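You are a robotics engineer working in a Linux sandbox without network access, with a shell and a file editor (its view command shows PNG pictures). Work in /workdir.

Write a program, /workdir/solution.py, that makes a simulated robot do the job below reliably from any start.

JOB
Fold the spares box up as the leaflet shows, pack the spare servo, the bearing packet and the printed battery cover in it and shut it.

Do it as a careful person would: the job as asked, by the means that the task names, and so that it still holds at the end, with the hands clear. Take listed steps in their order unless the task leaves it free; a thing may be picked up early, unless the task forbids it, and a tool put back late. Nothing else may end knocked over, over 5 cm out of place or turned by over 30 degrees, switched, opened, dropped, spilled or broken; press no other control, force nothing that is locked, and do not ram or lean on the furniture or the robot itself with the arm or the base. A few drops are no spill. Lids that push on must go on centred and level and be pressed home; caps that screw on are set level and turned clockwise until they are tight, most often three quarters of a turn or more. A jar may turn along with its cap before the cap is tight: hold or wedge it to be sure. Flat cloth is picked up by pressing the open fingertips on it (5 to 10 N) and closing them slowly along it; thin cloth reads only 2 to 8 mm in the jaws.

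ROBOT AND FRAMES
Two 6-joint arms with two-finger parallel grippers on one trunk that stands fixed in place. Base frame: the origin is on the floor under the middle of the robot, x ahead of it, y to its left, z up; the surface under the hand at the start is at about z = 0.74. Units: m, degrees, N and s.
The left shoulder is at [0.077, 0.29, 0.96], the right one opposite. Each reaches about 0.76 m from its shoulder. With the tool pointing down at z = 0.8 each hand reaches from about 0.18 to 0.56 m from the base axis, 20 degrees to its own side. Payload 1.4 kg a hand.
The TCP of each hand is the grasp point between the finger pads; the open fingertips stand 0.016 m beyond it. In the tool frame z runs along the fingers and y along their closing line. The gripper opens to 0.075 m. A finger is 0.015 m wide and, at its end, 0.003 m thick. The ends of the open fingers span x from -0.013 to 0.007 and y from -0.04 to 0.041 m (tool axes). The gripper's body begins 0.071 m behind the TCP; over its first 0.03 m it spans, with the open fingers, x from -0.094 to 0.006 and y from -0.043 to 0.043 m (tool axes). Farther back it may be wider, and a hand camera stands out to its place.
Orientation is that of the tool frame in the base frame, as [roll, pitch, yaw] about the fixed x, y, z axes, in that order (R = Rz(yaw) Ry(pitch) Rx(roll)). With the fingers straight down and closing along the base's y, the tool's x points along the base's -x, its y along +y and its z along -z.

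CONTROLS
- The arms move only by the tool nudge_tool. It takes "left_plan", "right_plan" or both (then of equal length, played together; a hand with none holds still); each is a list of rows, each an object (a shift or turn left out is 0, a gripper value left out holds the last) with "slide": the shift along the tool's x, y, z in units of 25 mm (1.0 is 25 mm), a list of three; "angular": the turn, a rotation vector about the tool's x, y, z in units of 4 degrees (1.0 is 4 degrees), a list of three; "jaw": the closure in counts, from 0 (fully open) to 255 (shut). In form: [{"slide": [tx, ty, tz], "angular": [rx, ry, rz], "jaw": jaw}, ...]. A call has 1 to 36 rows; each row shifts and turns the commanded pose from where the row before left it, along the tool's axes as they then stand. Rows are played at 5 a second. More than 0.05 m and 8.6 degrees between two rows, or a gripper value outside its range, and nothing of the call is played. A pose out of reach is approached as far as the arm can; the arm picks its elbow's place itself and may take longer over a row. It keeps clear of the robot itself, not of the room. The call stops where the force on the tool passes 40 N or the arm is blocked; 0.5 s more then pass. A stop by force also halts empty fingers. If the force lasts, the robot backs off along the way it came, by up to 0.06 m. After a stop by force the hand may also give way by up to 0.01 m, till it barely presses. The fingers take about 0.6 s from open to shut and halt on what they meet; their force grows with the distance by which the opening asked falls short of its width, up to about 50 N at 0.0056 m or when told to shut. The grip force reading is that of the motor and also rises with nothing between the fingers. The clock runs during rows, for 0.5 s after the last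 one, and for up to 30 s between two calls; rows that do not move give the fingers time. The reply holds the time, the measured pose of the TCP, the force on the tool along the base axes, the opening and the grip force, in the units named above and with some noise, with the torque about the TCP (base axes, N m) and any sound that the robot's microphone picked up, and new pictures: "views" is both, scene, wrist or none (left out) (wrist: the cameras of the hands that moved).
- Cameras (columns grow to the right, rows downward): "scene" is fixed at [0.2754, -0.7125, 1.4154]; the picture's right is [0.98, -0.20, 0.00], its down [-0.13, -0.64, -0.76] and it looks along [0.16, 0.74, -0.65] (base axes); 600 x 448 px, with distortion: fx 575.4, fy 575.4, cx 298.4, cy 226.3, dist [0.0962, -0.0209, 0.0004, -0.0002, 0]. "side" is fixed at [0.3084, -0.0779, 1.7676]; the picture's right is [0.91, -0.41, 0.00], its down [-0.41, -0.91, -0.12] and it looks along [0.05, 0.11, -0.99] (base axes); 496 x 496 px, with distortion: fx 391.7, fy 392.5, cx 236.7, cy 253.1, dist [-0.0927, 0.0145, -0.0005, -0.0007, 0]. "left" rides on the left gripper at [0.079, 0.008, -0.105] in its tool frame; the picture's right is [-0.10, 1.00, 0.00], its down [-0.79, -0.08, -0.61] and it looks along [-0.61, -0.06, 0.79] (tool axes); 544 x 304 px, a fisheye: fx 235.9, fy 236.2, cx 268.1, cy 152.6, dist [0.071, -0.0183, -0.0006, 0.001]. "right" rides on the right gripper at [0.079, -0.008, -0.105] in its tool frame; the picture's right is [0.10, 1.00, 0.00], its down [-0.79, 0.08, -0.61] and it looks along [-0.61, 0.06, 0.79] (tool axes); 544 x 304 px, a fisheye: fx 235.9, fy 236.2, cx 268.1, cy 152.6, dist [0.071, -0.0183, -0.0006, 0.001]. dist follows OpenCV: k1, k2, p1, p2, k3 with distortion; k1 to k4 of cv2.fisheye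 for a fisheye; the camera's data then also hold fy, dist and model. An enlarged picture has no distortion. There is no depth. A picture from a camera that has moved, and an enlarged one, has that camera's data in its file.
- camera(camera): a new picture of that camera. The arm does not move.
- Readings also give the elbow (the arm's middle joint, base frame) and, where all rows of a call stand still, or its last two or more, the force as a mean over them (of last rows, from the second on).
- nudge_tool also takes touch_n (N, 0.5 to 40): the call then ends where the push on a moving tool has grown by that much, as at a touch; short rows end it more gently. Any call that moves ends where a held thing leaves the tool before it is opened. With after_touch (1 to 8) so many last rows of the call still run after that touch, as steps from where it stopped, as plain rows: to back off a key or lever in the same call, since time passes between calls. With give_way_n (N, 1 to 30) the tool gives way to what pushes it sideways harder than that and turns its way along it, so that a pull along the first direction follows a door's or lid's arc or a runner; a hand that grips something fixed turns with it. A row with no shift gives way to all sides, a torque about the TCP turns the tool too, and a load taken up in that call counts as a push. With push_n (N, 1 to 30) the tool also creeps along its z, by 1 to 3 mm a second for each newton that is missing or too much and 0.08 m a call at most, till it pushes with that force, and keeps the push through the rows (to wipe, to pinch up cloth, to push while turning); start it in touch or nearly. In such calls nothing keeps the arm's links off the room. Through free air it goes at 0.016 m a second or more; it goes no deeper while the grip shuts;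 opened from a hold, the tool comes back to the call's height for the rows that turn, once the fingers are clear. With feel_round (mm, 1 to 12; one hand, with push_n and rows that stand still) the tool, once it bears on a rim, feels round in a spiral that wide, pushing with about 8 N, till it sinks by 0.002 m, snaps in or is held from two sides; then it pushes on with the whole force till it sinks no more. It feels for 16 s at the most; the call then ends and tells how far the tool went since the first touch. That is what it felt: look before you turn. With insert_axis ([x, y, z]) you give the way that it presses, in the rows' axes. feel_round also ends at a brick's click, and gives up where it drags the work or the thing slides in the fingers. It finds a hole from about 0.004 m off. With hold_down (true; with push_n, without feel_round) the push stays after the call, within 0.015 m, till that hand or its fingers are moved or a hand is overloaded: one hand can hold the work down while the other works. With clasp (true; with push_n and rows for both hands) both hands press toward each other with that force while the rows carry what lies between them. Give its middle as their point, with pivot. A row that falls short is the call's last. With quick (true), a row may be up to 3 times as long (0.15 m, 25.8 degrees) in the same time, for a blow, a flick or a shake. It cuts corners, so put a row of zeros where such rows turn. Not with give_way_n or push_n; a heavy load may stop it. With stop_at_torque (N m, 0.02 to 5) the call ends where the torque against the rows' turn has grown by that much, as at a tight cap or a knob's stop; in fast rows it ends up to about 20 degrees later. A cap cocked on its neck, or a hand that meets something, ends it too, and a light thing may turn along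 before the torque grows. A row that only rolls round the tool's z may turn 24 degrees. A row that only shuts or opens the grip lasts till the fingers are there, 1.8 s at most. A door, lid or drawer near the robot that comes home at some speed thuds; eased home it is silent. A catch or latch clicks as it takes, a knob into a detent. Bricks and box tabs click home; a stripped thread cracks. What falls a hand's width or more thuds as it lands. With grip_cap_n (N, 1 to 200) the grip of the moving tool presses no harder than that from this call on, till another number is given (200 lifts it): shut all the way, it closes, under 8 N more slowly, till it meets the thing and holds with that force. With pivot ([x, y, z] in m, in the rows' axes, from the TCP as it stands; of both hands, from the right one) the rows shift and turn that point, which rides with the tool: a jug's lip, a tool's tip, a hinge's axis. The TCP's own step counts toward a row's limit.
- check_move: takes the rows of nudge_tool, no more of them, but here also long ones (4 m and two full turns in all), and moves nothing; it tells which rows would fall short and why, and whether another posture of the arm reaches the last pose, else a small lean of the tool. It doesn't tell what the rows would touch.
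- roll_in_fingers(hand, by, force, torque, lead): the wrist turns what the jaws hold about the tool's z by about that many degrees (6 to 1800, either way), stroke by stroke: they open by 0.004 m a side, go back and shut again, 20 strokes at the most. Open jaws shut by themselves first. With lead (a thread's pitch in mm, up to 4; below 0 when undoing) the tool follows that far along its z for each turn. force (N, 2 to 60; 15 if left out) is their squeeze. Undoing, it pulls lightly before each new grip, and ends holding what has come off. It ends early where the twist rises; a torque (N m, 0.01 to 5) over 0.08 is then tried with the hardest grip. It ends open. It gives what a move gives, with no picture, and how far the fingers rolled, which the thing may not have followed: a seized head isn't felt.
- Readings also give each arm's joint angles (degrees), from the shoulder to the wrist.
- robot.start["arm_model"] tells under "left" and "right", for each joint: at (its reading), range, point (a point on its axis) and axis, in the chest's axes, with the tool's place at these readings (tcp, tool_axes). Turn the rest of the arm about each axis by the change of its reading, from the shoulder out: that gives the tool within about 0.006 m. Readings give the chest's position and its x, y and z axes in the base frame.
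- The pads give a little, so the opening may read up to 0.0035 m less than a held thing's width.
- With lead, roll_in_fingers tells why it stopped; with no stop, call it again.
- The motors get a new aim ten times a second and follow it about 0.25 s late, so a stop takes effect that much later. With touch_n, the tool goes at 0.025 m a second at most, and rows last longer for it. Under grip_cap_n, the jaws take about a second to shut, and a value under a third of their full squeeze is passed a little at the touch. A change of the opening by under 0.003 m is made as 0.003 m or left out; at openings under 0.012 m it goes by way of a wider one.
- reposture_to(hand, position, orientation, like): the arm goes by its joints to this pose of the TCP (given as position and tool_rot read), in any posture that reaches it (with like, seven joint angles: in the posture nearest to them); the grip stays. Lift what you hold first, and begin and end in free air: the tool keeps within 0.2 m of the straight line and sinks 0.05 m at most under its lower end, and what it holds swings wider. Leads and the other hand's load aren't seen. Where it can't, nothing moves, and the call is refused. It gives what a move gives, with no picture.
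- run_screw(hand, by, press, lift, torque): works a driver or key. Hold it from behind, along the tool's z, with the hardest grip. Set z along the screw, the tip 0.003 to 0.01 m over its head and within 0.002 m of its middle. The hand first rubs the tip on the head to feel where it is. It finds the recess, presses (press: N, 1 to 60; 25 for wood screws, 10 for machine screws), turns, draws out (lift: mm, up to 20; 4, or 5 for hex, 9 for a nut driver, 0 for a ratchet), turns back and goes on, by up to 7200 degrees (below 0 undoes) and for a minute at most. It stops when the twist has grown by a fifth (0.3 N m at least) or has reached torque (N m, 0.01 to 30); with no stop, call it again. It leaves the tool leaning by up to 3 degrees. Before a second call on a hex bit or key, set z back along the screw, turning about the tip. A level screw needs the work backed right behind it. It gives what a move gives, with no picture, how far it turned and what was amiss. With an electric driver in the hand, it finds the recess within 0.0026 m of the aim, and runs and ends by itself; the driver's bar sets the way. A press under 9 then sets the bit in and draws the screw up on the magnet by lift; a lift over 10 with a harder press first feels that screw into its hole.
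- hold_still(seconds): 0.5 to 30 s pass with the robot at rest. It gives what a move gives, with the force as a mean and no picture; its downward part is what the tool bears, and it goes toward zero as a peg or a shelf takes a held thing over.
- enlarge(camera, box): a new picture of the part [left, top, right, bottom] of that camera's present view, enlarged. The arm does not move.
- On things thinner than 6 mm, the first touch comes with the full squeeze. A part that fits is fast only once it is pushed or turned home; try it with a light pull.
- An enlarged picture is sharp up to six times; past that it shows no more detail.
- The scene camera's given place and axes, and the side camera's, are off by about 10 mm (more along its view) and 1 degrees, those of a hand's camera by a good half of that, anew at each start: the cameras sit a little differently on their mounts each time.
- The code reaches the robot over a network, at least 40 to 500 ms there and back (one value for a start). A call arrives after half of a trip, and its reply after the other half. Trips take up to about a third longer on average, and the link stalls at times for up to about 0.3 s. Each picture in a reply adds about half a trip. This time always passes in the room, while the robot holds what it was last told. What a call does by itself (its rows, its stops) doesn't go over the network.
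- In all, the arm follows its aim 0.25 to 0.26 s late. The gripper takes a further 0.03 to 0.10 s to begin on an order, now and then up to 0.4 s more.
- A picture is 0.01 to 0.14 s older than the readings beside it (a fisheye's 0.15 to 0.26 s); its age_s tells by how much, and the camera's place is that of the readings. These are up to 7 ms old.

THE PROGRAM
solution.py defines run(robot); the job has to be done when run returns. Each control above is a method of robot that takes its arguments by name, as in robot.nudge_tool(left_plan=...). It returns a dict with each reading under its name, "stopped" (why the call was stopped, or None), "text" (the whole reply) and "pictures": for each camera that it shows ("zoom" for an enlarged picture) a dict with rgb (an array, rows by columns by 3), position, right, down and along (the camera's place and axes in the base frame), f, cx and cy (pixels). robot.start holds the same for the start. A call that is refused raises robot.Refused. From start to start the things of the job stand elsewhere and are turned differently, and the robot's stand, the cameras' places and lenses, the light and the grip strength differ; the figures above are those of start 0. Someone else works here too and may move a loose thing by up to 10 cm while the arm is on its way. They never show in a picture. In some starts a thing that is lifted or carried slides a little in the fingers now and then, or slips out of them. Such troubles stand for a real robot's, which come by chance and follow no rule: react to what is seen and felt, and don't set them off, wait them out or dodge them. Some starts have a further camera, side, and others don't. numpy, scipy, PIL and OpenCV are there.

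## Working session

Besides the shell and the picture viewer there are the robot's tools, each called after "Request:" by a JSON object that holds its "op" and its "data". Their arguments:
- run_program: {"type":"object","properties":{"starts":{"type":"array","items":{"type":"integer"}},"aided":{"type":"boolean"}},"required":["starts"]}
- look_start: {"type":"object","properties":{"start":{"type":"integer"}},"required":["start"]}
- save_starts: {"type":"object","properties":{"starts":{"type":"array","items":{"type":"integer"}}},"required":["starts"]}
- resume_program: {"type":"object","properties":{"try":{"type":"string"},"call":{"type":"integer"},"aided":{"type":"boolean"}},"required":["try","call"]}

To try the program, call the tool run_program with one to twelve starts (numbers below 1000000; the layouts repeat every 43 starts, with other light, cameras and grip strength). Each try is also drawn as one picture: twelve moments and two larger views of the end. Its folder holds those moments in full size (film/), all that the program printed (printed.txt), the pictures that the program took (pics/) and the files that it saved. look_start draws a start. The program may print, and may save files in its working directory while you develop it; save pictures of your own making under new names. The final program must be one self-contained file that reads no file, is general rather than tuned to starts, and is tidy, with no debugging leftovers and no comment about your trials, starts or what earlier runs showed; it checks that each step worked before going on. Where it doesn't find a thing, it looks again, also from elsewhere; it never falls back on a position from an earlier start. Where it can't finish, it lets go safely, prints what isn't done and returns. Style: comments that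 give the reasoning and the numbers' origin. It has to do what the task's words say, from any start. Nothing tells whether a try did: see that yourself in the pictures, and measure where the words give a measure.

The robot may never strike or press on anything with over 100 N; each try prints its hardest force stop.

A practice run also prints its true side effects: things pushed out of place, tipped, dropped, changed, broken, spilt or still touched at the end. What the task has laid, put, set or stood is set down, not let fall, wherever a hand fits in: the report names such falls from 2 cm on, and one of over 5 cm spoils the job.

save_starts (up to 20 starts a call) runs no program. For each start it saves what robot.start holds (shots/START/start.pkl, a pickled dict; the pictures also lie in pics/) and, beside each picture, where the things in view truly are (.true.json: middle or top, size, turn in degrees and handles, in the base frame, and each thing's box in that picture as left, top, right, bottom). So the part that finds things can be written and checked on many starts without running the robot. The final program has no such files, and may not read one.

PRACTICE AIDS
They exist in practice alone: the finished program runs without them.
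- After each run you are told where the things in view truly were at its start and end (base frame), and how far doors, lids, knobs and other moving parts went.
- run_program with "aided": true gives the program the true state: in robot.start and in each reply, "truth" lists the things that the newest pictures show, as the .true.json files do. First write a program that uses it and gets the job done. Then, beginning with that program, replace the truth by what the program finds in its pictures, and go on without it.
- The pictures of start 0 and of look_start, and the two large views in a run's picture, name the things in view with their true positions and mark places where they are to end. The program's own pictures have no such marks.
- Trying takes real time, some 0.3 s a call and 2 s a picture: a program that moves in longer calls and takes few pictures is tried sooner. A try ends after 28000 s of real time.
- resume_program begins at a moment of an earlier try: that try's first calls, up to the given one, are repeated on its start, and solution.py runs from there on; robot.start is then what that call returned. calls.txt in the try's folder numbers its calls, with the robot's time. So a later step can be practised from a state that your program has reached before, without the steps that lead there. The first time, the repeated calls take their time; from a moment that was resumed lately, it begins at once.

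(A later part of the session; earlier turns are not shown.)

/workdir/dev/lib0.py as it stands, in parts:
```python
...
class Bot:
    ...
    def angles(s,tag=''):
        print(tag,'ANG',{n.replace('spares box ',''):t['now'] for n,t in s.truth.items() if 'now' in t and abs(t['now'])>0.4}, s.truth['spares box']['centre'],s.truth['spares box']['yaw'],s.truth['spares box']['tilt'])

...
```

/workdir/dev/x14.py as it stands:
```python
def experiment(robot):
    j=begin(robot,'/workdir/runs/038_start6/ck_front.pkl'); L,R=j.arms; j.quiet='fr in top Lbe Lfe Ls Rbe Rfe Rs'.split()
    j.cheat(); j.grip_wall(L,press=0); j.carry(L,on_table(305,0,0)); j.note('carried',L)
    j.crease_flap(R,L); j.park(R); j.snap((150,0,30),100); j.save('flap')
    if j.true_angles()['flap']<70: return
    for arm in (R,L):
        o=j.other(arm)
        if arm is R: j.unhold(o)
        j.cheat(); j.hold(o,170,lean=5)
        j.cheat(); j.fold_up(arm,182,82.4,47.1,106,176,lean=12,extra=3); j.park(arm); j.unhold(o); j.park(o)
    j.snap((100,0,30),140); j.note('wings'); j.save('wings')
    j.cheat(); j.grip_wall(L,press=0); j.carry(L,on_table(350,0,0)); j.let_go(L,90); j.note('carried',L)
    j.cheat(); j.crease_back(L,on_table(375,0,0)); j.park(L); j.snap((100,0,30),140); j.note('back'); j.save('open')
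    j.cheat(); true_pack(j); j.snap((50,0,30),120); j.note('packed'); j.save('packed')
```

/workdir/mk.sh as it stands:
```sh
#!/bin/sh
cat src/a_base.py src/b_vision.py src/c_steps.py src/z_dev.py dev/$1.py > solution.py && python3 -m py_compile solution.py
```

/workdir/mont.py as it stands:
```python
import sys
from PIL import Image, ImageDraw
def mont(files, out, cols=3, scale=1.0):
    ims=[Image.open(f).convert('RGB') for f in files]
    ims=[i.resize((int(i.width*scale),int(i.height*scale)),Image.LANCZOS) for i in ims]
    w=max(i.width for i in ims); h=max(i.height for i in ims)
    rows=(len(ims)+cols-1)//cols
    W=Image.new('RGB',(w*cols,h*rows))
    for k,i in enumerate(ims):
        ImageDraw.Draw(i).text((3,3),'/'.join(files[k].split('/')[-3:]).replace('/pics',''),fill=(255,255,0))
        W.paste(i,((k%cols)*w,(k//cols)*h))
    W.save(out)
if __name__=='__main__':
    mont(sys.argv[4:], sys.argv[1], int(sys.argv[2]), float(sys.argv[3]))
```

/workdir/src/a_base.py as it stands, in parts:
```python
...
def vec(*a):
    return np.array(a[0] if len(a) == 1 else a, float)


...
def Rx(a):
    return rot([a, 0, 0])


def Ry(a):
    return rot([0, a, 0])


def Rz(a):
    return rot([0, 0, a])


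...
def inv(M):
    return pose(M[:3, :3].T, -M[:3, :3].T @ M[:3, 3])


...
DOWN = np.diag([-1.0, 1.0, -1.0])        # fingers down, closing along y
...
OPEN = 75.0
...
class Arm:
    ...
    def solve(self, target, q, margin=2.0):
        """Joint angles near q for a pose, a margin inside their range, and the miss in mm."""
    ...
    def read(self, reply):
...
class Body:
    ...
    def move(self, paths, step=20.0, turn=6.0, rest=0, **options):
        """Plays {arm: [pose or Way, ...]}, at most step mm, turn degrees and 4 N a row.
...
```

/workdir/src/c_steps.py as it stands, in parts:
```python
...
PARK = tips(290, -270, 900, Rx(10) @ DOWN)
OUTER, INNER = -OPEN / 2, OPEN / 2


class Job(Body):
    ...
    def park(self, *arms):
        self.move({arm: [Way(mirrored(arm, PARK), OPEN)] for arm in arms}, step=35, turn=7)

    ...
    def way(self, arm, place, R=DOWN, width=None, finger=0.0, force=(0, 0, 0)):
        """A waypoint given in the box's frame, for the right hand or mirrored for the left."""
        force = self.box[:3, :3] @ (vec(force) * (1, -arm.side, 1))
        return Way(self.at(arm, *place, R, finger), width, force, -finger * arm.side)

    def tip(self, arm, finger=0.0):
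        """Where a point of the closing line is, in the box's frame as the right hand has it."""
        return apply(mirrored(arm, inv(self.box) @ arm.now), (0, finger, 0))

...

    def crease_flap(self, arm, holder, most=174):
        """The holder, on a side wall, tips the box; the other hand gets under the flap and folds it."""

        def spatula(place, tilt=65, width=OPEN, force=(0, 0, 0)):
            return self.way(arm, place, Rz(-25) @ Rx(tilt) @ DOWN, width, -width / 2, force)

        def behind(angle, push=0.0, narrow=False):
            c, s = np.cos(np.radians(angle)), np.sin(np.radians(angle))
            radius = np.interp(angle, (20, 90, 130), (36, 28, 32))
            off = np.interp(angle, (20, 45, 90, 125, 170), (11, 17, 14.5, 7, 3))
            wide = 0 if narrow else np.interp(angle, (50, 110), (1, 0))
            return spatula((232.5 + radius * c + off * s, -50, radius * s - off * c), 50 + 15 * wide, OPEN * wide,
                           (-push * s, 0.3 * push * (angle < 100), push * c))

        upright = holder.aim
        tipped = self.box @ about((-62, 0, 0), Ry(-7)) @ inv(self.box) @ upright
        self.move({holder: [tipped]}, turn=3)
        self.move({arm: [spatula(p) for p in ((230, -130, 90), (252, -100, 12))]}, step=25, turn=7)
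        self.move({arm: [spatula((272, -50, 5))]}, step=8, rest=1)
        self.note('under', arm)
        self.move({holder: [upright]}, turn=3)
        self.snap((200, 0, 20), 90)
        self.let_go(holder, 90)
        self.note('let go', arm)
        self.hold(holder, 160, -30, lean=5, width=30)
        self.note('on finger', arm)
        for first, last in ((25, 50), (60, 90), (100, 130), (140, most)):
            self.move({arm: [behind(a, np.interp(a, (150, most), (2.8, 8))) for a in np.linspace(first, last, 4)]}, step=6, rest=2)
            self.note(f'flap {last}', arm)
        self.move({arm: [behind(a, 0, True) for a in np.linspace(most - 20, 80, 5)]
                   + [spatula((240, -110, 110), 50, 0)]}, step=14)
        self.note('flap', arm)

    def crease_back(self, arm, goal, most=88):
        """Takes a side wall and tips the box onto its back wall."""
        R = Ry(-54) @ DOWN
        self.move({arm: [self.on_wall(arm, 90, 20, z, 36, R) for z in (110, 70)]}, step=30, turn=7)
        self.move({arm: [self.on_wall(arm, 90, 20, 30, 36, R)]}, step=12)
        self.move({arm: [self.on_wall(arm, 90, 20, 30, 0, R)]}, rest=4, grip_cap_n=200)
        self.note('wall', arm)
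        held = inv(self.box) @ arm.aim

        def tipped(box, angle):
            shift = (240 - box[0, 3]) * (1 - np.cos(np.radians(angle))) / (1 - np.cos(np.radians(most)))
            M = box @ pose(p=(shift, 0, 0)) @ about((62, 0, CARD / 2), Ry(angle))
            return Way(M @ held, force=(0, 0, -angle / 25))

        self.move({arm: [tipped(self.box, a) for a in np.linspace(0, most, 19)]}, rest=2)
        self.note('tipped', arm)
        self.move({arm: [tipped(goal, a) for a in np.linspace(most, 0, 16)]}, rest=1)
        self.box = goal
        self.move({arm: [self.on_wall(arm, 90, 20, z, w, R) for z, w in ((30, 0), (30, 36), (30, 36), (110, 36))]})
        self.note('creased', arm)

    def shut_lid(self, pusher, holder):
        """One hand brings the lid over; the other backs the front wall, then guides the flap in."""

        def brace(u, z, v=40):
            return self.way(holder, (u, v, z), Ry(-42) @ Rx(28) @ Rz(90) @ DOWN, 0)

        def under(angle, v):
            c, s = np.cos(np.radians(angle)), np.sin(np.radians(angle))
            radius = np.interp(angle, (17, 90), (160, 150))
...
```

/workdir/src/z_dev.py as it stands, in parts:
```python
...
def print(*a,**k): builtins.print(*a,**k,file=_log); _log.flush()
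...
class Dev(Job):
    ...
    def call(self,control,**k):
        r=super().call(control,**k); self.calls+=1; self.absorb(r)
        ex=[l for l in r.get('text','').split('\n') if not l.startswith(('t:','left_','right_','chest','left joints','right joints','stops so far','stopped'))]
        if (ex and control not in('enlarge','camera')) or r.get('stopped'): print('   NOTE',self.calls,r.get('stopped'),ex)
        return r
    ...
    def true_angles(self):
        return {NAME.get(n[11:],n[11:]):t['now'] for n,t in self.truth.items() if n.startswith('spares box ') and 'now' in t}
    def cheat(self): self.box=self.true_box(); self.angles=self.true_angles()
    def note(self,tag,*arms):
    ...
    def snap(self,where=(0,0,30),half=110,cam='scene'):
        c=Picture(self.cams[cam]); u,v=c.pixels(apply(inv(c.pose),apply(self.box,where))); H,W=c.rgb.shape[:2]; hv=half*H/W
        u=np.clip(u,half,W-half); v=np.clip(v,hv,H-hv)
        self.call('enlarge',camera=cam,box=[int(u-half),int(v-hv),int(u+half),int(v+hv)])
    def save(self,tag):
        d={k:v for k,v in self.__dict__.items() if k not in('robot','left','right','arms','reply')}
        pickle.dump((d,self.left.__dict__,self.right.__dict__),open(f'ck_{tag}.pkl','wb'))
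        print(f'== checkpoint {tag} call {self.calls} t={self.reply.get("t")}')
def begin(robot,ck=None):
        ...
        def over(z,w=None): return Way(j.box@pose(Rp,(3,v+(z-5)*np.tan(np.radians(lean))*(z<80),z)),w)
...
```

View /tmp/a.png

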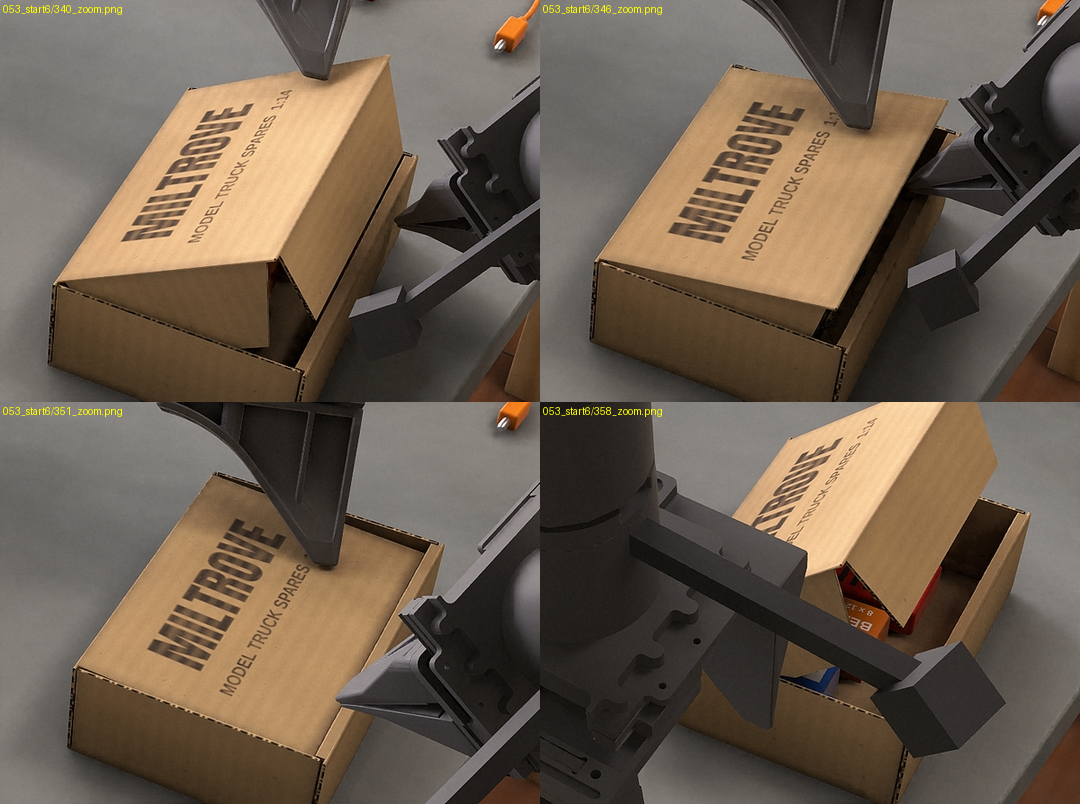

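```bash
cd /workdir
python3 - <<'E'
s=open('src/c_steps.py').read()
a=s.index("        for first, last in ((25, 50), (60, 90)"); b=s.index("    def crease_back(")
s=s[:a]+'''        for a in (40, 55, 65, 72, 79, 86):
            self.move({arm: [behind(a, 2)]}, step=5, rest=2)
            self.note(f'flap {a} {self.tip(arm, OUTER)}', arm)
            if self.true_angles()['flap'] > 84: break
        self.move({arm: [behind(45), spatula((262, -105, 25)), spatula((240, -130, 90))]}, step=14)
        self.note('flap', arm)

'''+s[b:]
a=s.index("        def spatula("); b=s.index("        upright = holder.aim")
s=s[:a]+'''        def spatula(place, force=(0, 0, 0)):
            return self.way(arm, place, Rz(-25) @ Rx(65) @ DOWN, OPEN, OUTER, force)

        def behind(angle, push=0.0):
            c, s = np.cos(np.radians(angle)), np.sin(np.radians(angle))
            radius, off = np.interp(angle, (20, 90), (36, 30)), np.interp(angle, (20, 45, 90), (11, 18, 16))
            return spatula((232.5 + radius * c + off * s, -50, radius * s - off * c), (-push * s, 0.3 * push, push * (c + 0.5)))

'''+s[b:]
s=s.replace("def crease_flap(self, arm, holder, most=174)","def crease_flap(self, arm, holder)")
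a=s.index("    def shut_lid(")
s=s[:a]+'''    def swing_lid(self, pusher, holder, v=58):
        """One hand backs the front wall while the other brings the lid over."""

        def brace(u, z, v=v):
            return self.way(holder, (u, v, z), FORWARD, 0)

        def under(angle, v=-v):
            c, s = np.cos(np.radians(angle)), np.sin(np.radians(angle))
            radius = np.interp(angle, (17, 90), (160, 150))
            return self.way(pusher, (62 + radius * c, v, radius * s), Rz(np.interp(angle, (17, 60), (0, 15))) @ Rx(60) @ DOWN, 0)

        self.move({holder: [brace(-70, 120, -60), brace(-74, 75), brace(-74, 46)]}, step=25, turn=7)
        self.move({holder: [brace(-66, 46)]}, step=3, rest=1)
        self.note('held', holder)
        self.cheat()
        first = max(self.angles['back'] - 14, 5)
        self.move({pusher: [under(40, -150), under(first, -115)]}, step=25, turn=7)
        self.move({pusher: [under(a) for a in np.linspace(first, 75, 8)]}, step=8)
        self.note('chain', pusher, holder)
        self.move({pusher: [self.on_lid(pusher, a, -v) for a in np.linspace(87, 38, 8)]}, step=6)
        self.note('over', pusher, holder)
        self.move({holder: [brace(-76, 46), brace(-78, 50, -105), brace(-85, 125, -110)]}, step=20)
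        self.move({pusher: [self.on_lid(pusher, a, -v) for a in (30, 22, 14)]}, step=6)
        self.note('down', pusher)
        self.move({pusher: [self.on_lid(pusher, a, -v, -2) for a in (22, 30, 40, 50, 62)]}, step=8)
        self.note('free', pusher)

    def on_lid(self, arm, rise, v, press=0):
        c, s = np.cos(np.radians(rise)), np.sin(np.radians(rise))
        off, radius = 2.5 + 4.5 * s, np.interp(rise, (45, 80), (86, 100))
        R = Rz(15) @ Rx(np.interp(rise, (0, 40), (40, 60))) @ DOWN
        return self.way(arm, (62 - radius * c + off * s, v, 54.8 + radius * s + off * c), R,
                        force=(-np.interp(rise, (30, 50), (0, 1)), 0, -press - np.interp(rise, (0, 60, 90), (2, 1.5, 0))))

    def tuck_flap(self, arm, backer, v=25):
        rest, first = self.angles['flap'], 180 - self.angles['lid'] - self.angles['back']

        def on_flap(rise, bend, off=0.0, ahead=0.0):
            def along(a):
                return vec(-np.cos(np.radians(a)), 0, np.sin(np.radians(a)))

            lever = 30 * along(rise - bend)
            reach = 116.5 * along(rise) + lever
            spring = np.clip((bend - rest) / (95 - rest), 0, 1)
            moments = (125 * spring, 100 * np.clip((first - rise) / 15, 0, 1) * (off == 0))
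            push = np.linalg.solve(vec([(-a[2], a[0]) for a in (lever, reach)]), moments) * -1
            place = vec(np.interp(rise, (17, 45), (64.8, 69.5)) + ahead, v, 54.7) + reach + (3 + off) * along(rise - bend + 90)
            return self.way(arm, place, FORWARD, 0, force=(-push[0], 0, -push[1]))

        def back(u, z=44, push=0):
            return self.way(backer, (u, -v, z), Rz(15) @ Rx(45) @ DOWN, 0, force=(-push, 0, 0))

        self.move({backer: [back(75, 140), back(95, 80), back(88)]}, step=20, turn=7)
        self.move({backer: [back(74)]}, step=3, rest=1)
        self.note('backed', backer)
        self.move({arm: [self.way(arm, (-90, -40, 165), FORWARD, 0), on_flap(first + 8, rest, 12)]}, step=20, turn=7)
        self.move({arm: [on_flap(first, rest)]}, step=4, rest=1)
        self.note('touch', arm)
        for rise, bend in ((33, rest + 14), (31, 75), (31, 88), (31, 98)):
            self.move({arm: [on_flap(rise, bend)], backer: [back(74, push=2 * (bend > 70))]}, step=3, rest=1)
            self.note(f'{rise} {bend:.0f}', arm, backer)
        ahead = 0
        for _ in range(3):
            short = (inv(self.box) @ on_flap(31, 98).pose)[0, 3] + 2 - self.tip(arm)[0]
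            if short < 1.5:
                break
            ahead += short
            self.move({arm: [on_flap(31, 98, ahead=ahead)]}, step=3, rest=2)
            self.note(f'ahead {ahead:.0f}', arm, backer)
        self.snap((-30, 0, 70), 70)
        for rise in (26, 21, 17):
            self.move({arm: [on_flap(rise, 99, ahead=ahead)]}, step=3, rest=1)
            self.note(f'{rise}', arm, backer)
        self.move({arm: [self.way(arm, (-64, v, 70), FORWARD)], backer: [back(74)]}, step=3, rest=1)
        self.note('released', arm, backer)
        self.snap((-30, 0, 70), 70)
        self.move({arm: [self.way(arm, p, FORWARD) for p in ((-75, v, 90), (-60, 0, 120), (-30, 0, 105))]}, step=15)
        self.note('above', arm)
        for z, f in ((80, 2), (68, 4), (58, 5), (56, 9)):
            self.move({arm: [self.way(arm, (-35, 0, z), FORWARD, force=(0, 0, -f))]}, step=4, rest=1)
            self.note(f'press {z}', arm)
        self.move({arm: [self.way(arm, (-35, 0, z), FORWARD) for z in (58, 75, 120)], backer: [back(85), back(90, 70), back(90, 120)]}, step=10)
        self.note('off')
'''
s=s.replace("OUTER, INNER = -OPEN / 2, OPEN / 2","OUTER, INNER = -OPEN / 2, OPEN / 2\nFORWARD = Ry(-42) @ Rx(28) @ Rz(90) @ DOWN")
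open('src/c_steps.py','w').write(s)
import numpy as np
def along(a): return np.array([-np.cos(np.radians(a)),0,np.sin(np.radians(a))])
for rise,bend,sp in ((45,48,0),(33,62,.3),(31,75,.57),(31,98,1),(17,99,1)):
    lever=30*along(rise-bend); reach=116.5*along(rise)+lever
    p=np.linalg.solve(np.array([(-a[2],a[0]) for a in (lever,reach)]),(125*sp,100*(rise<45)))
    print(rise,bend,p.round(1),(reach+3*along(rise-bend+90)+(66,0,54.7)).round(1),along(rise-bend+90).round(2))
E
```

```text
45 48 [-0. -0.] [-46.5   0.  138.5] [-0.05  0.    1.  ]
33 62 [ 0.7 -1.1] [-59.4   0.  106.2] [-0.48  0.    0.87]
31 75 [ 1.9 -1.4] [-57.5   0.   96. ] [-0.69  0.    0.72]
31 98 [ 3.7 -2. ] [-48.3   0.   88.3] [-0.92  0.    0.39]
17 99 [ 4.1 -1. ] [-52.6   0.   59.5] [-0.99  0.    0.14]
```

```bash
cd /workdir && sed -i "s/\['flap'\]<70/['flap']<30/" dev/x14.py && cat >> dev/x14.py <<'E'
    j.cheat(); j.swing_lid(R,L); j.snap((0,0,60),90); j.save('swung')
    j.cheat(); j.tuck_flap(L,R); j.snap((0,0,30),90); j.park(L,R); j.note('parked'); j.call('hold_still',seconds=30); j.snap((0,0,30),90); j.note('end'); j.save('shut')
E
sed -i "s/j.snap((150,0,30),100); //; s/j.snap((100,0,30),140); //; s/j.snap((50,0,30),120); //" dev/x14.py; sed -i "/self.snap((200, 0, 20), 90)/d" src/c_steps.py; ./mk.sh x14
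```

```text
(no output)
```

Request:
{"op": "resume_program", "data": {"try": "038_start6", "call": 161, "aided": true}}

```text
start 6: the program ran to its end; ended at 779 s after 140 calls; force stops 0; side effects: none; picture: runs/054_start6/film.png
truly, at the start (base frame, m): spares box middle [0.373, 0.037, 0.741], turned -91.0 degrees; spare servo middle [0.334, 0.242, 0.75], turned -49.0 degrees; spares box inside top [0.374, 0.037, 0.742], turned -91.0 degrees; bearing packet middle [0.511, 0.222, 0.749], turned 95.0 degrees; printed battery cover middle [0.392, -0.167, 0.749], turned 151.0 degrees; spares box right front ear middle [0.281, -0.074, 0.741], turned to -0.0 degrees (shut 90.0, open 0.0); spares box left side middle [0.375, 0.15, 0.741], turned to -0.0 degrees (shut 90.0, open 0.0); spares box left front ear middle [0.286, 0.152, 0.741], turned to -0.0 degrees (shut 90.0, open 0.0); spares box right side middle [0.37, -0.076, 0.741], turned to -0.0 degrees (shut 90.0, open 0.0); spares box front wall middle [0.284, 0.039, 0.741], turned to -0.0 degrees (shut 90.0, open 0.0); spares box wall top middle [0.254, 0.04, 0.741], turned to -0.0 degrees (shut 90.0, open 0.0); spares box inner wall middle [0.225, 0.04, 0.741], turned to -0.0 degrees (shut 90.0, open 0.0); spares box left back ear middle [0.464, 0.148, 0.741], turned to 0.0 degrees (shut 90.0, open 0.0); white tray middle [0.465, 0.405, 0.758], turned -90.0 degrees; spares box right back ear middle [0.459, -0.077, 0.741], turned to 0.0 degrees (shut 90.0, open 0.0); orange plug middle [0.345, -0.262, 0.746], turned -90.0 degrees
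truly, at the end (base frame, m): spares box middle [0.365, 0.012, 0.741], turned -96.0 degrees; spare servo middle [0.373, 0.058, 0.752], turned -6.0 degrees; spares box inside top [0.366, 0.012, 0.742], turned -96.0 degrees; bearing packet middle [0.367, 0.013, 0.751], turned -6.0 degrees; printed battery cover middle [0.361, -0.033, 0.751], turned 84.0 degrees; orange plug middle [0.345, -0.262, 0.746], turned -90.0 degrees; yellow plug middle [0.3, -0.382, 0.746], turned -90.0 degrees; red plug middle [0.435, -0.262, 0.746], turned -90.0 degrees; blue plug middle [0.39, -0.382, 0.746], turned -90.0 degrees; spares box left side middle [0.374, 0.097, 0.768], turned to 91.0 degrees (shut 90.0, open 0.0); spares box right lid wing middle [0.44, -0.077, 0.844], turned to 93.8 degrees (shut 90.0, open 0.0); spares box right side middle [0.356, -0.074, 0.768], turned to 89.2 degrees (shut 90.0, open 0.0); spares box left front ear middle [0.311, 0.074, 0.767], turned to 89.6 degrees (shut 90.0, open 0.0); spares box left lid wing middle [0.457, 0.084, 0.844], turned to 93.1 degrees (shut 90.0, open 0.0); white tray middle [0.465, 0.405, 0.758], turned -90.0 degrees; spares box wall top middle [0.305, 0.018, 0.795], turned to 89.7 degrees (shut 90.0, open 0.0)
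truly, parts that move: spares box right front ear turns from 90 (shut) to 0 (open) degrees: -0 at the start, -0 to -0 on the way, -0 at the end; spares box left side turns from 90 (shut) to 0 (open) degrees: -0 at the start, -0 to 91.4 on the way, 91 at the end; spares box left front ear turns from 90 (shut) to 0 (open) degrees: -0 at the start, -0 to 89.6 on the way, 89.6 at the end; spares box right side turns from 90 (shut) to 0 (open) degrees: -0 at the start, -0 to 89.3 on the way, 89.2 at the end; spares box front wall turns from 90 (shut) to 0 (open) degrees: -0 at the start, -0 to 89.5 on the way, 89.5 at the end; spares box wall top turns from 90 (shut) to 0 (open) degrees: -0 at the start, -0 to 89.9 on the way, 89.7 at the end; spares box inner wall turns from 90 (shut) to 0 (open) degrees: -0 at the start, -0 to -0 on the way, -0 at the end; spares box left back ear turns from 90 (shut) to 0 (open) degrees: 0 at the start, 0 to 91 on the way, 89.9 at the end
```

```bash
cd /workdir && ./lg 230 | grep -v " back L\| hold \| grip \| lift \| open \| down b.*w[45]\| r [0-9]\| most"; d=$(ls -d runs/* | tail -1); python3 mont.py /tmp/a.png 3 0.8 $(ls $d/pics/*zoom.png | tail -5)
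```

```text
# runs/054_start6
165 resumed fr?=90 in?=89 Lbe=91 Lfe=90 Lw?=1 Ls=91 Rbe=91 Rfe?=90 Rw?=1 Rs=89 top=90 | dbox[-2 1 -0.3]
169 wall Lw=1 Rw?=1 | dbox[ 2 0 0.3] z1 t0 | L[-2 84.7 23.2] lag[ 0 1 1 0 0 0] w1 g52 F[-3 0 1]
170 carried Lw=1 Rw?=1 | dbox[ 3.5 -0.6 0.3] | L[-3 84.4 23.3] lag[ 0 1 1 0 0 -1] w1 g52 F[ 3 -1 -1]
173 under bk=-2 Lw?=1 Rw=1 | dbox[-1.5 0.4 0.3] z7 t7 | R[277.3 -36.4 37.4] lag[ 3 -1 2 0 0 0] w74 g0 F[-5 -1 2]
175 let go bk=2 Lw=1 lid=2 Rw=1 | dbox[1.5 0.4 0.1] z1 t1 | R[274.6 -34.6 37.6] lag[ 3 -2 1 0 0 0] w74 g0 F[-3 0 0]
178 on finger Lw=1 lid=3 fl=24 | dbox[ 2.5 -0.6 0.1] | R[274.5 -33.4 36.7] lag[ 2 -2 2 0 0 0] w75 g1 F[-2 -2 1]
179 flap 40 [269 -47.6 5.8] Lw=1 fl=43 | dbox[ 2.5 -0.6 0.1] | R[273.2 -33.2 39.9] lag[ 0 -2 3 0 0 0] w75 g1 F[ 4 0 -4]
180 flap 55 [264.1 -48.5 11.4] Lw=1 fl=60 | dbox[ 1.5 -0.6 0.1] | R[269.5 -33.9 45.4] lag[ 2 -1 6 0 0 0] w75 g1 F[ 4 0 -4]
181 flap 65 [259.1 -49.3 17.4] Lw=1 fl=75 | dbox[ 1.5 -0.6 0.1] | R[264.5 -34.7 51.3] lag[ 2 -1 5 0 0 0] w75 g0 F[ 5 0 -4]
182 flap 72 [255.4 -50.2 19.6] Lw=1 fl=84 | dbox[ 1.5 -0.6 0.1] | R[260.9 -35.5 53.5] lag[ 2 0 5 0 0 0] w75 g1 F[ 4 0 -2]
183 flap 79 [252.5 -50.5 21.3] Lw=1 fl=89 | dbox[1.5 0.4 0.1] | R[257.9 -36.8 55.3] lag[ 2 1 6 0 0 0] w75 g1 F[ 4 0 -4]
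184 flap Lw=1 fl=45 | dbox[1.5 0.4 0.1] | R[ 243 -117.1 121.1] lag[ 2 1 3 0 0 0] w74 g0 F[ 3 0 -1]
== checkpoint flap call 185 t=466.3
206 folded Lw=1 fl=45 | dbox[0 0 0] | R[178.4 -96.2 93.5] lag[ 4 2 2 0 -1 0] w75 g0 F[ 0 1 -1]
219 folded Lw=93 fl=45 | dbox[0 1 0] | L[182.1 94.5 93.8] lag[0 -1 2 0 0 0] w74 g0 F[0 -1 -2]
222 wings Lw?=93 fl?=45 | dbox[0 1 0]
== checkpoint wings call 222 t=557.0
226 wall Lw=93 fl?=45 | dbox[2 1 0.3] z1 t0 | L[-2.2 84 22.7] lag[ 1 0 1 0 0 0] w1 g52 F[-2 0 0]
228 carried Lw=93 fl?=45 | dbox[ 2.5 -1.2 0.1] | L[-1.5 87.8 93.8] lag[-1 -1 1 0 0 0] w36 g0 F[-2 0 -2]
231 wall Lw=93 fl?=45 | dbox[-1 0 -0.8] z1 t1 | L[18.2 87.2 27.9] lag[ 2 -1 2 0 0 0] w1 g52 F[ 0 0 2]
232 tipped bk=85 Lw=93 fl?=45 | dbox[-37 -1.5 2.2] z63 t85 | L[26.4 84.8 45.2] lag[-9 2 -1 1 2 -1] w1 g52 F[-2 1 6]
234 creased bk=30 Lw=93 fl?=45 | dbox[ 2.5 1.5 -0.4] | L[ 18 85.9 110.7] lag[-1 -1 -1 0 0 0] w36 g0 F[ 1 1 -1]
235 back bk?=30 Lw?=93 fl?=45 | dbox[ 2.5 1.5 -0.4]
 placed [ -1.2 -45 11 1 ] 181.0 0
 placed [ 2.2 47 12 1 ] 90.0 0
 placed [ 1 1 11 1] 90.0 0
268 packed bk?=30 Lw?=93 fl?=45 | dbox[0 0 0]
== checkpoint packed call 268 t=670.2
270 held bk=30 Lw?=93 fl?=45 | dbox[0 0 0] | L[-64.1 -63 47.8] lag[-2 5 -2 1 1 0] w0 g0 F[0 0 1]
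272 chain bk=75 Lw=93 lid=5 fl=45 | dbox[0 1 0.8] | R[101.2 -58.9 140.2] lag[-1 -1 7 0 0 0] w0 g4 F[ 8 0 0] | L[-64.6 -62.6 47.4] lag[-2 5 -1 1 0 0] w0 g0 F[-1 1 2]
273 over bk=90 Lw=93 lid=56 fl=44 | dbox[0 1 0.8] | R[ -6.5 -60.2 105.8] lag[ 3 1 6 0 0 0] w0 g4 F[ 4 -2 0] | L[-64.4 -62.4 47.1] lag[-2 4 -1 1 0 0] w0 g0 F[ 0 0 1]
275 down bk=90 Lw=93 lid=79 fl=44 | dbox[0 1 0.8] | R[-23 -60.7 73.6] lag[ 2 2 6 1 0 0] w0 g4 F[ 3 -1 0]
276 free bk=76 Lw=93 lid=50 fl=44 | dbox[0 1 0.5] | R[ 16.8 -57.5 142 ] lag[ 7 -2 -2 0 -1 0] w0 g4 F[-4 0 1]
== checkpoint swung call 277 t=None
279 backed bk=60 Lw=93 lid=38 fl=44 | dbox[-20.9 4.3 -4.8] | R[ 96.2 -22 41 ] lag[ 1 1 3 0 0 0] w0 g4 F[ 5 0 -1]
281 touch bk=60 Lw=93 lid=38 fl=44 | dbox[-20.9 5.3 -4.8] | L[ -6.1 -29.9 152.9] lag[ 1 -1 3 0 0 0] w0 g0 F[1 0 1]
282 33 58 bk=61 Lw=93 lid=38 fl=44 | dbox[-20.9 5.3 -4.8] | L[-36.7 -27.1 100.6] lag[ 1 -6 7 -1 -1 0] w0 g0 F[0 1 1] | R[ 95.7 -22.7 41.3] lag[ 1 0 3 0 0 0] w0 g4 F[ 3 0 -1]
283 31 75 bk=63 Lw?=93 lid=37 fl=44 | dbox[-25.9 6.3 -5.9] | L[-25 -26.6 90.7] lag[-3 -7 5 -1 0 -1] w0 g0 F[ 0 0 1] | R[ 92.8 -22.3 40.1] lag[10 0 4 1 -2 0] w0 g4 F[ 3 2 -1]
284 31 88 bk=63 Lw?=93 lid=37 fl=44 | dbox[-25.9 6.3 -5.9] | L[-21 -23.5 84.7] lag[ -2 -10 6 -2 0 -1] w0 g0 F[-2 2 2] | R[ 92.7 -22.3 40.1] lag[10 0 4 1 -2 0] w0 g4 F[ 3 0 0]
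285 31 98 bk=63 Lw?=93 lid=37 fl=44 | dbox[-25.9 6.3 -5.9] | L[-12.3 -23.3 85.6] lag[-7 -9 3 -1 1 -2] w0 g0 F[-1 1 1] | R[ 92.5 -22.3 40.1] lag[10 0 4 1 -2 0] w0 g4 F[ 4 0 -1]
287 26 bk=63 Lw=93 lid=37 fl=44 | dbox[-25.9 6.3 -5.9] | L[-14 -25.1 77.1] lag[-8 -8 1 -1 1 -2] w0 g0 F[ 1 0 2] | R[ 92.5 -22.3 40.2] lag[10 0 4 1 -2 0] w0 g4 F[ 3 0 0]
288 21 bk=63 Lw=93 lid=37 fl=44 | dbox[-25.9 6.3 -5.9] | L[-14.4 -25.2 70 ] lag[-10 -8 -2 0 2 -2] w0 g0 F[1 0 0] | R[ 92.3 -22.3 40.1] lag[10 0 4 1 -2 0] w0 g4 F[ 2 -1 -1]
289 17 bk=63 Lw=93 lid=37 fl=44 | dbox[-25.9 6.3 -5.9] | L[-13.2 -26.3 61.7] lag[-12 -7 -2 0 2 -3] w0 g0 F[2 0 1] | R[ 92.2 -22.3 40.2] lag[10 0 4 1 -2 0] w0 g3 F[ 2 0 -1]
290 released bk=60 Lw=93 lid=36 fl=44 | dbox[-25.9 6.3 -5.9] | L[-34 -31.7 70.2] lag[-1 -3 0 0 1 -1] w0 g0 F[ 0 -1 -2] | R[ 95.8 -21.9 40.5] lag[ 7 0 4 0 -1 0] w0 g4 F[ 1 2 -1]
292 above bk=60 Lw=93 lid=36 fl=44 | dbox[-25.9 6.3 -5.9] | L[ -3.9 -6.3 102.6] lag[ 0 0 2 0 0 0] w0 g0 F[-1 1 1]
293 press 80 bk=60 Lw=93 lid=36 fl=44 | dbox[-25.9 6.3 -5.9] | L[-17.7 0.5 66.4] lag[ 8 -9 14 -2 -2 0] w0 g0 F[-1 0 1]
294 press 68 bk=60 Lw=93 lid=36 fl=44 | dbox[-25.9 6.3 -5.9] | L[-25.7 9.3 44.2] lag[ 16 -18 24 -4 -4 0] w0 g0 F[0 0 1]
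295 press 58 bk=60 Lw=93 lid=36 fl=44 | dbox[-25.9 6.3 -5.9] | L[-24.7 8 37.5] lag[ 15 -17 20 -4 -3 0] w0 g0 F[1 1 4]
296 press 56 bk=60 Lw=93 lid=36 fl=44 | dbox[-25.9 6.3 -5.9] | L[-26 7.3 35.9] lag[ 16 -16 20 -4 -4 0] w0 g0 F[ 0 0 10]
297 off bk=50 Lw=93 lid=36 fl=44 | dbox[-25.9 6.3 -5.9]
299 parked bk?=50 Lw=93 lid?=36 fl?=44 | dbox[-25.9 5.3 -7 ]
301 end bk?=50 Lw=93 lid?=36 fl?=44 | dbox[-25.9 5.3 -7 ]
== checkpoint shut call 301 t=None
```

View /tmp/a.png

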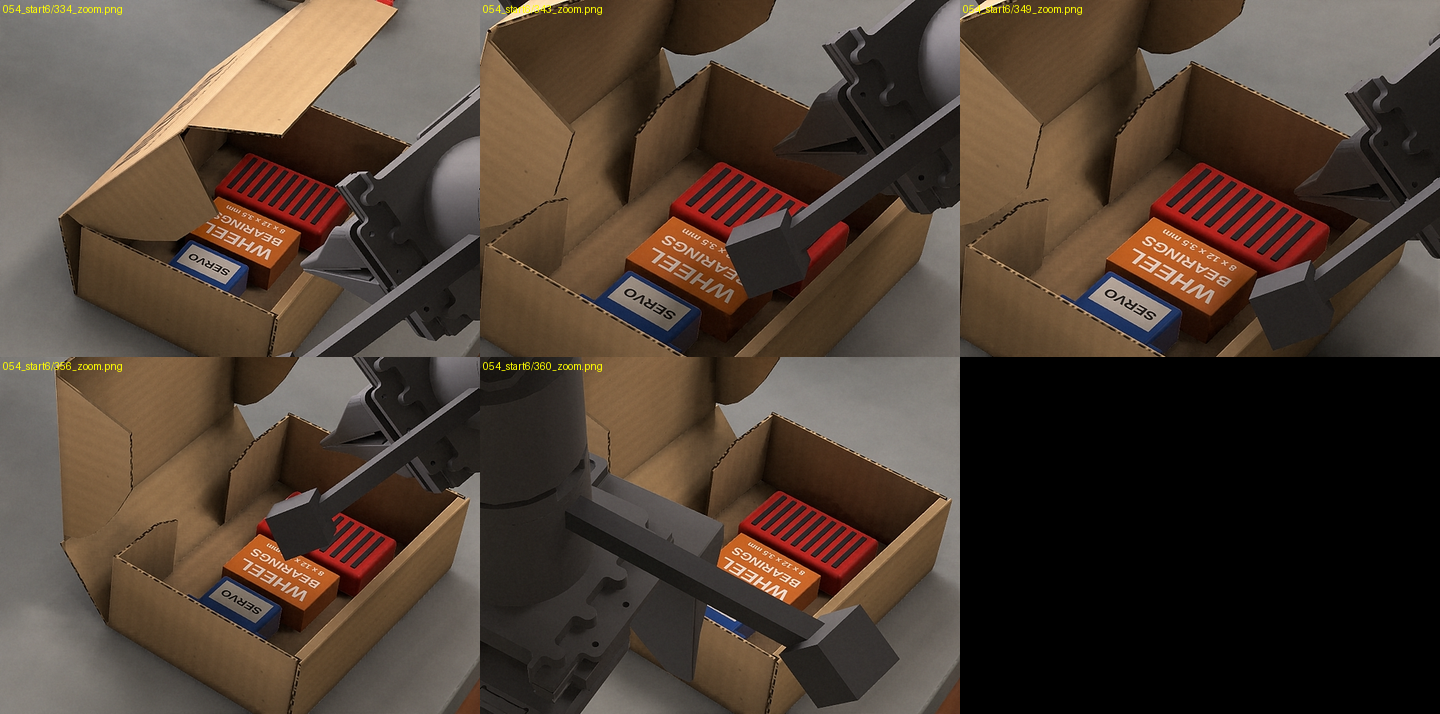

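```bash
cd /workdir; python3 - <<'E'
s=open('src/c_steps.py').read()
s=s.replace("""        self.move({pusher: [self.on_lid(pusher, a, -v) for a in (30, 22, 14)]}, step=6)
        self.note('down', pusher)
        self.move({pusher: [self.on_lid(pusher, a, -v, -2) for a in (22, 30, 40, 50, 62)]}, step=8)
        self.note('free', pusher)
""","""        self.move({pusher: [self.on_lid(pusher, a, -v) for a in (32, 26)]}, step=6)
        self.note('down', pusher)
""")
s=s.replace("rest, first = self.angles['flap'], 180 - self.angles['lid'] - self.angles['back']","rest = self.angles['flap']")
s=s.replace("100 * np.clip((first - rise) / 15, 0, 1) * (off == 0))","100 * (off == 0))")
a=s.index("        self.move({backer: [back(75, 140)"); b=s.index("        for rise, bend in ((33, rest + 14)")
s=s[:a]+'''        self.move({arm: [self.way(arm, (-85, -40, 135), FORWARD, 0), on_flap(27, rest, 15)]}, step=20, turn=7)
        self.move({arm: [on_flap(27, rest, 0.1)]}, step=4, rest=1)
        self.note('touch', arm, backer)
        self.move({backer: [self.on_lid(backer, a, -58, -2) for a in (33, 45)], arm: [on_flap(29, rest + 8)] * 2}, step=5)
        self.note('handed', arm, backer)
        self.move({backer: [back(70, 125), back(92, 80), back(86)]}, step=20, turn=7)
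        self.move({backer: [back(74)]}, step=3, rest=1)
        self.note('backed', backer)
        self.snap((-30, 0, 70), 70)
'''+s[b:]
s=s.replace("((33, rest + 14), (31, 75), (31, 88), (31, 98))","((30, 64), (31, 75), (31, 88), (31, 98))")
open('src/c_steps.py','w').write(s)
E
cat > dev/x15.py <<'E'
def experiment(robot):
    j=begin(robot,'/workdir/runs/054_start6/ck_packed.pkl'); L,R=j.arms; j.quiet='fr in top Lbe Lfe Ls Rbe Rfe Rs'.split()
    j.cheat(); j.swing_lid(R,L); j.save('swung')
    j.cheat(); j.tuck_flap(L,R); j.snap((0,0,30),90); j.park(L,R); j.note('parked'); j.call('hold_still',seconds=30); j.snap((0,0,30),90); j.note('end'); j.save('shut')
E
./mk.sh x15
```

```text
(no output)
```

Request:
{"op": "resume_program", "data": {"try": "054_start6", "call": 268, "aided": true}}

```text
start 6: the program ran to its end; ended at 772 s after 37 calls; force stops 0; side effects: none; picture: runs/055_start6/film.png
truly, at the start (base frame, m): spares box middle [0.373, 0.037, 0.741], turned -91.0 degrees; spare servo middle [0.334, 0.242, 0.75], turned -49.0 degrees; spares box inside top [0.374, 0.037, 0.742], turned -91.0 degrees; bearing packet middle [0.511, 0.222, 0.749], turned 95.0 degrees; printed battery cover middle [0.392, -0.167, 0.749], turned 151.0 degrees; spares box right front ear middle [0.281, -0.074, 0.741], turned to -0.0 degrees (shut 90.0, open 0.0); spares box left side middle [0.375, 0.15, 0.741], turned to -0.0 degrees (shut 90.0, open 0.0); spares box left front ear middle [0.286, 0.152, 0.741], turned to -0.0 degrees (shut 90.0, open 0.0); spares box right side middle [0.37, -0.076, 0.741], turned to -0.0 degrees (shut 90.0, open 0.0); spares box front wall middle [0.284, 0.039, 0.741], turned to -0.0 degrees (shut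 90.0, open 0.0); spares box wall top middle [0.254, 0.04, 0.741], turned to -0.0 degrees (shut 90.0, open 0.0); spares box inner wall middle [0.225, 0.04, 0.741], turned to -0.0 degrees (shut 90.0, open 0.0); spares box left back ear middle [0.464, 0.148, 0.741], turned to 0.0 degrees (shut 90.0, open 0.0); white tray middle [0.465, 0.405, 0.758], turned -90.0 degrees; spares box right back ear middle [0.459, -0.077, 0.741], turned to 0.0 degrees (shut 90.0, open 0.0); orange plug middle [0.345, -0.262, 0.746], turned -90.0 degrees
truly, at the end (base frame, m): spares box middle [0.368, 0.016, 0.741], turned -97.0 degrees; spare servo middle [0.376, 0.062, 0.752], turned -7.0 degrees; spares box inside top [0.369, 0.016, 0.742], turned -97.0 degrees; bearing packet middle [0.369, 0.016, 0.751], turned -7.0 degrees; printed battery cover middle [0.361, -0.029, 0.751], turned 83.0 degrees; orange plug middle [0.345, -0.262, 0.746], turned -90.0 degrees; yellow plug middle [0.3, -0.382, 0.746], turned -90.0 degrees; red plug middle [0.435, -0.262, 0.746], turned -90.0 degrees; blue plug middle [0.39, -0.382, 0.746], turned -90.0 degrees; spares box left side middle [0.378, 0.101, 0.768], turned to 91.0 degrees (shut 90.0, open 0.0); spares box left front ear middle [0.315, 0.079, 0.767], turned to 89.6 degrees (shut 90.0, open 0.0); spares box right lid wing middle [0.44, -0.075, 0.844], turned to 93.9 degrees (shut 90.0, open 0.0); spares box right side middle [0.357, -0.07, 0.768], turned to 89.2 degrees (shut 90.0, open 0.0); spares box left lid wing middle [0.46, 0.087, 0.844], turned to 93.1 degrees (shut 90.0, open 0.0); white tray middle [0.465, 0.405, 0.758], turned -90.0 degrees; spares box wall top middle [0.308, 0.023, 0.795], turned to 89.8 degrees (shut 90.0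, open 0.0)
truly, parts that move: spares box right front ear turns from 90 (shut) to 0 (open) degrees: -0 at the start, -0 to -0 on the way, -0 at the end; spares box left side turns from 90 (shut) to 0 (open) degrees: -0 at the start, -0 to 91.4 on the way, 91 at the end; spares box left front ear turns from 90 (shut) to 0 (open) degrees: -0 at the start, -0 to 89.6 on the way, 89.6 at the end; spares box right side turns from 90 (shut) to 0 (open) degrees: -0 at the start, -0 to 89.3 on the way, 89.2 at the end; spares box front wall turns from 90 (shut) to 0 (open) degrees: -0 at the start, -0 to 89.5 on the way, 89.5 at the end; spares box wall top turns from 90 (shut) to 0 (open) degrees: -0 at the start, -0 to 89.9 on the way, 89.8 at the end; spares box inner wall turns from 90 (shut) to 0 (open) degrees: -0 at the start, -0 to -0 on the way, -0 at the end; spares box left back ear turns from 90 (shut) to 0 (open) degrees: 0 at the start, 0 to 91 on the way, 90 at the end
```

```bash
cd /workdir && ./lg 230; d=$(ls -d runs/* | tail -1); python3 mont.py /tmp/a.png 3 0.8 $(ls $d/pics/*zoom.png | tail -5)
```

```text
# runs/055_start6
272 resumed bk?=30 Lw?=93 fl?=45 | dbox[0 0 0]
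274 held bk=30 Lw?=93 fl?=45 | dbox[0 0 0] | L[-65.2 -60 45.3] lag[-1 2 1 0 0 0] w0 g0 F[0 1 1]
276 chain bk=75 Lw=93 lid=5 fl=44 | dbox[0 1 0.5] | R[100.4 -58.6 142.4] lag[ 0 -1 4 0 0 0] w0 g0 F[ 7 0 -1] | L[-65.2 -60.6 45.5] lag[-1 2 0 0 0 0] w0 g0 F[0 2 0]
277 over bk=90 Lw=93 lid=56 fl=44 | dbox[0 1 0.5] | R[ -6.7 -59.6 106.3] lag[ 4 1 6 1 0 0] w0 g0 F[ 4 -1 0] | L[-65.1 -60.9 45.5] lag[-1 2 0 0 0 0] w0 g0 F[-1 1 1]
279 down bk=90 Lw=93 lid=68 fl=44 | dbox[0 1 0.5] | R[-15.7 -60 90 ] lag[2 1 7 0 0 0] w0 g0 F[ 3 -1 -1]
== checkpoint swung call 279 t=701.1
281 touch bk=90 Lw=93 lid=68 fl=44 | dbox[0 0 0] | L[-67.6 -23 98.2] lag[ 1 -2 3 0 0 0] w0 g0 F[-1 1 1] | R[-16 -59.9 90 ] lag[ 2 1 6 0 0 0] w0 g0 F[ 2 0 0]
282 handed bk=90 Lw=93 lid=67 fl=50 | dbox[0 0 0] | L[-65.9 -22.6 96.3] lag[ 2 -2 6 0 0 0] w0 g0 F[-1 1 1] | R[ -1.5 -58 118.8] lag[ 7 0 1 0 -1 0] w0 g0 F[-5 0 0]
284 backed bk=90 Lw=93 lid=68 fl=50 | dbox[0 0 0] | R[ 71.6 -24.9 42.6] lag[ 2 0 1 0 0 0] w0 g0 F[ 6 0 -1]
286 30 64 bk=89 Lw=93 lid=68 fl=61 | dbox[0 0 0] | L[-63.1 -21.8 91.5] lag[ 3 -3 7 -1 0 0] w0 g0 F[-3 3 1] | R[ 71.7 -24.9 42.3] lag[ 2 0 2 0 0 0] w0 g0 F[ 4 0 -1]
287 31 75 bk=89 Lw=93 lid=67 fl=77 | dbox[0 0 0] | L[-57.6 -21.5 89.8] lag[ 1 -3 6 -1 0 0] w0 g0 F[-3 2 2] | R[ 69.8 -25 42.2] lag[ 4 0 2 0 -1 0] w0 g0 F[ 3 0 -2]
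288 31 88 bk=89 Lw=93 lid=68 fl=95 | dbox[ 0 0 -0.5] | L[-51.9 -21.9 85.5] lag[ 1 -4 6 -1 0 0] w0 g0 F[-4 2 2] | R[ 70.2 -24.4 42.2] lag[ 4 0 2 0 -1 0] w0 g0 F[ 3 0 -1]
289 31 98 bk=63 Lw?=93 lid=39 fl=54 | dbox[-22.9 9.3 -7 ] | L[-16.4 -30.5 83.8] lag[-4 -6 4 -1 0 -1] w0 g0 F[0 1 1] | R[ 93 -22.3 42.6] lag[ 7 -1 1 0 -1 0] w0 g0 F[ 3 0 -2]
291 26 bk=63 Lw=93 lid=39 fl=54 | dbox[-22.9 9.3 -7 ] | L[-16 -27.6 75.7] lag[-8 -9 2 -1 1 -2] w0 g0 F[0 0 1] | R[ 92.5 -22.3 42.6] lag[ 8 -1 1 0 -1 0] w0 g0 F[ 2 0 -1]
292 21 bk=63 Lw=93 lid=39 fl=54 | dbox[-22.9 9.3 -7 ] | L[-15.2 -29 68.6] lag[-11 -7 -1 0 2 -2] w0 g0 F[ 0 0 0] | R[ 92.4 -22.2 42.4] lag[ 8 -1 2 0 -1 0] w0 g0 F[ 2 0 0]
293 17 bk=64 Lw=93 lid=39 fl=54 | dbox[-22.9 10.3 -7 ] | L[-15.6 -31 63.6] lag[-12 -6 -4 0 2 -3] w0 g0 F[1 1 2] | R[ 92.4 -23.1 42.4] lag[ 8 -1 2 0 -1 0] w0 g0 F[ 3 -1 -1]
294 released bk=62 Lw=93 lid=38 fl=54 | dbox[-22.9 10.3 -7 ] | L[-36 -38 69.8] lag[-1 -2 0 0 1 -1] w0 g0 F[ 2 -2 -1] | R[ 95.2 -23.6 43.3] lag[ 5 0 1 0 -1 0] w0 g0 F[ 3 0 -1]
296 above bk=62 Lw=93 lid=38 fl=54 | dbox[-22.9 10.3 -7 ] | L[ -5.9 -10.6 102.5] lag[0 0 2 0 0 0] w0 g0 F[-2 1 1]
297 press 80 bk=62 Lw=93 lid=38 fl=54 | dbox[-22.9 10.3 -7 ] | L[-18.9 -3.4 66 ] lag[ 7 -9 14 -2 -2 0] w0 g0 F[0 -1 0]
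298 press 68 bk=62 Lw=93 lid=38 fl=54 | dbox[-22.9 10.3 -7 ] | L[-26.5 4.7 45 ] lag[ 14 -18 23 -4 -4 0] w0 g0 F[ 0 -1 1]
299 press 58 bk=62 Lw=93 lid=38 fl=54 | dbox[-22.9 10.3 -7 ] | L[-24.8 1.9 38.3] lag[ 12 -15 20 -3 -3 0] w0 g0 F[ 1 0 5]
300 press 56 bk=61 Lw=93 lid=38 fl=54 | dbox[-22.9 10.3 -7 ] | L[-26.4 1.5 36.9] lag[ 14 -15 19 -3 -4 0] w0 g0 F[0 1 10]
301 off bk=49 Lw=93 lid=37 fl=53 | dbox[-22.9 10.3 -7 ]
303 parked bk?=49 Lw=93 lid?=37 fl?=53 | dbox[-22.9 9.3 -7.7]
305 end bk?=49 Lw=93 lid?=37 fl?=53 | dbox[-22.9 9.3 -7.7]
== checkpoint shut call 305 t=None
```

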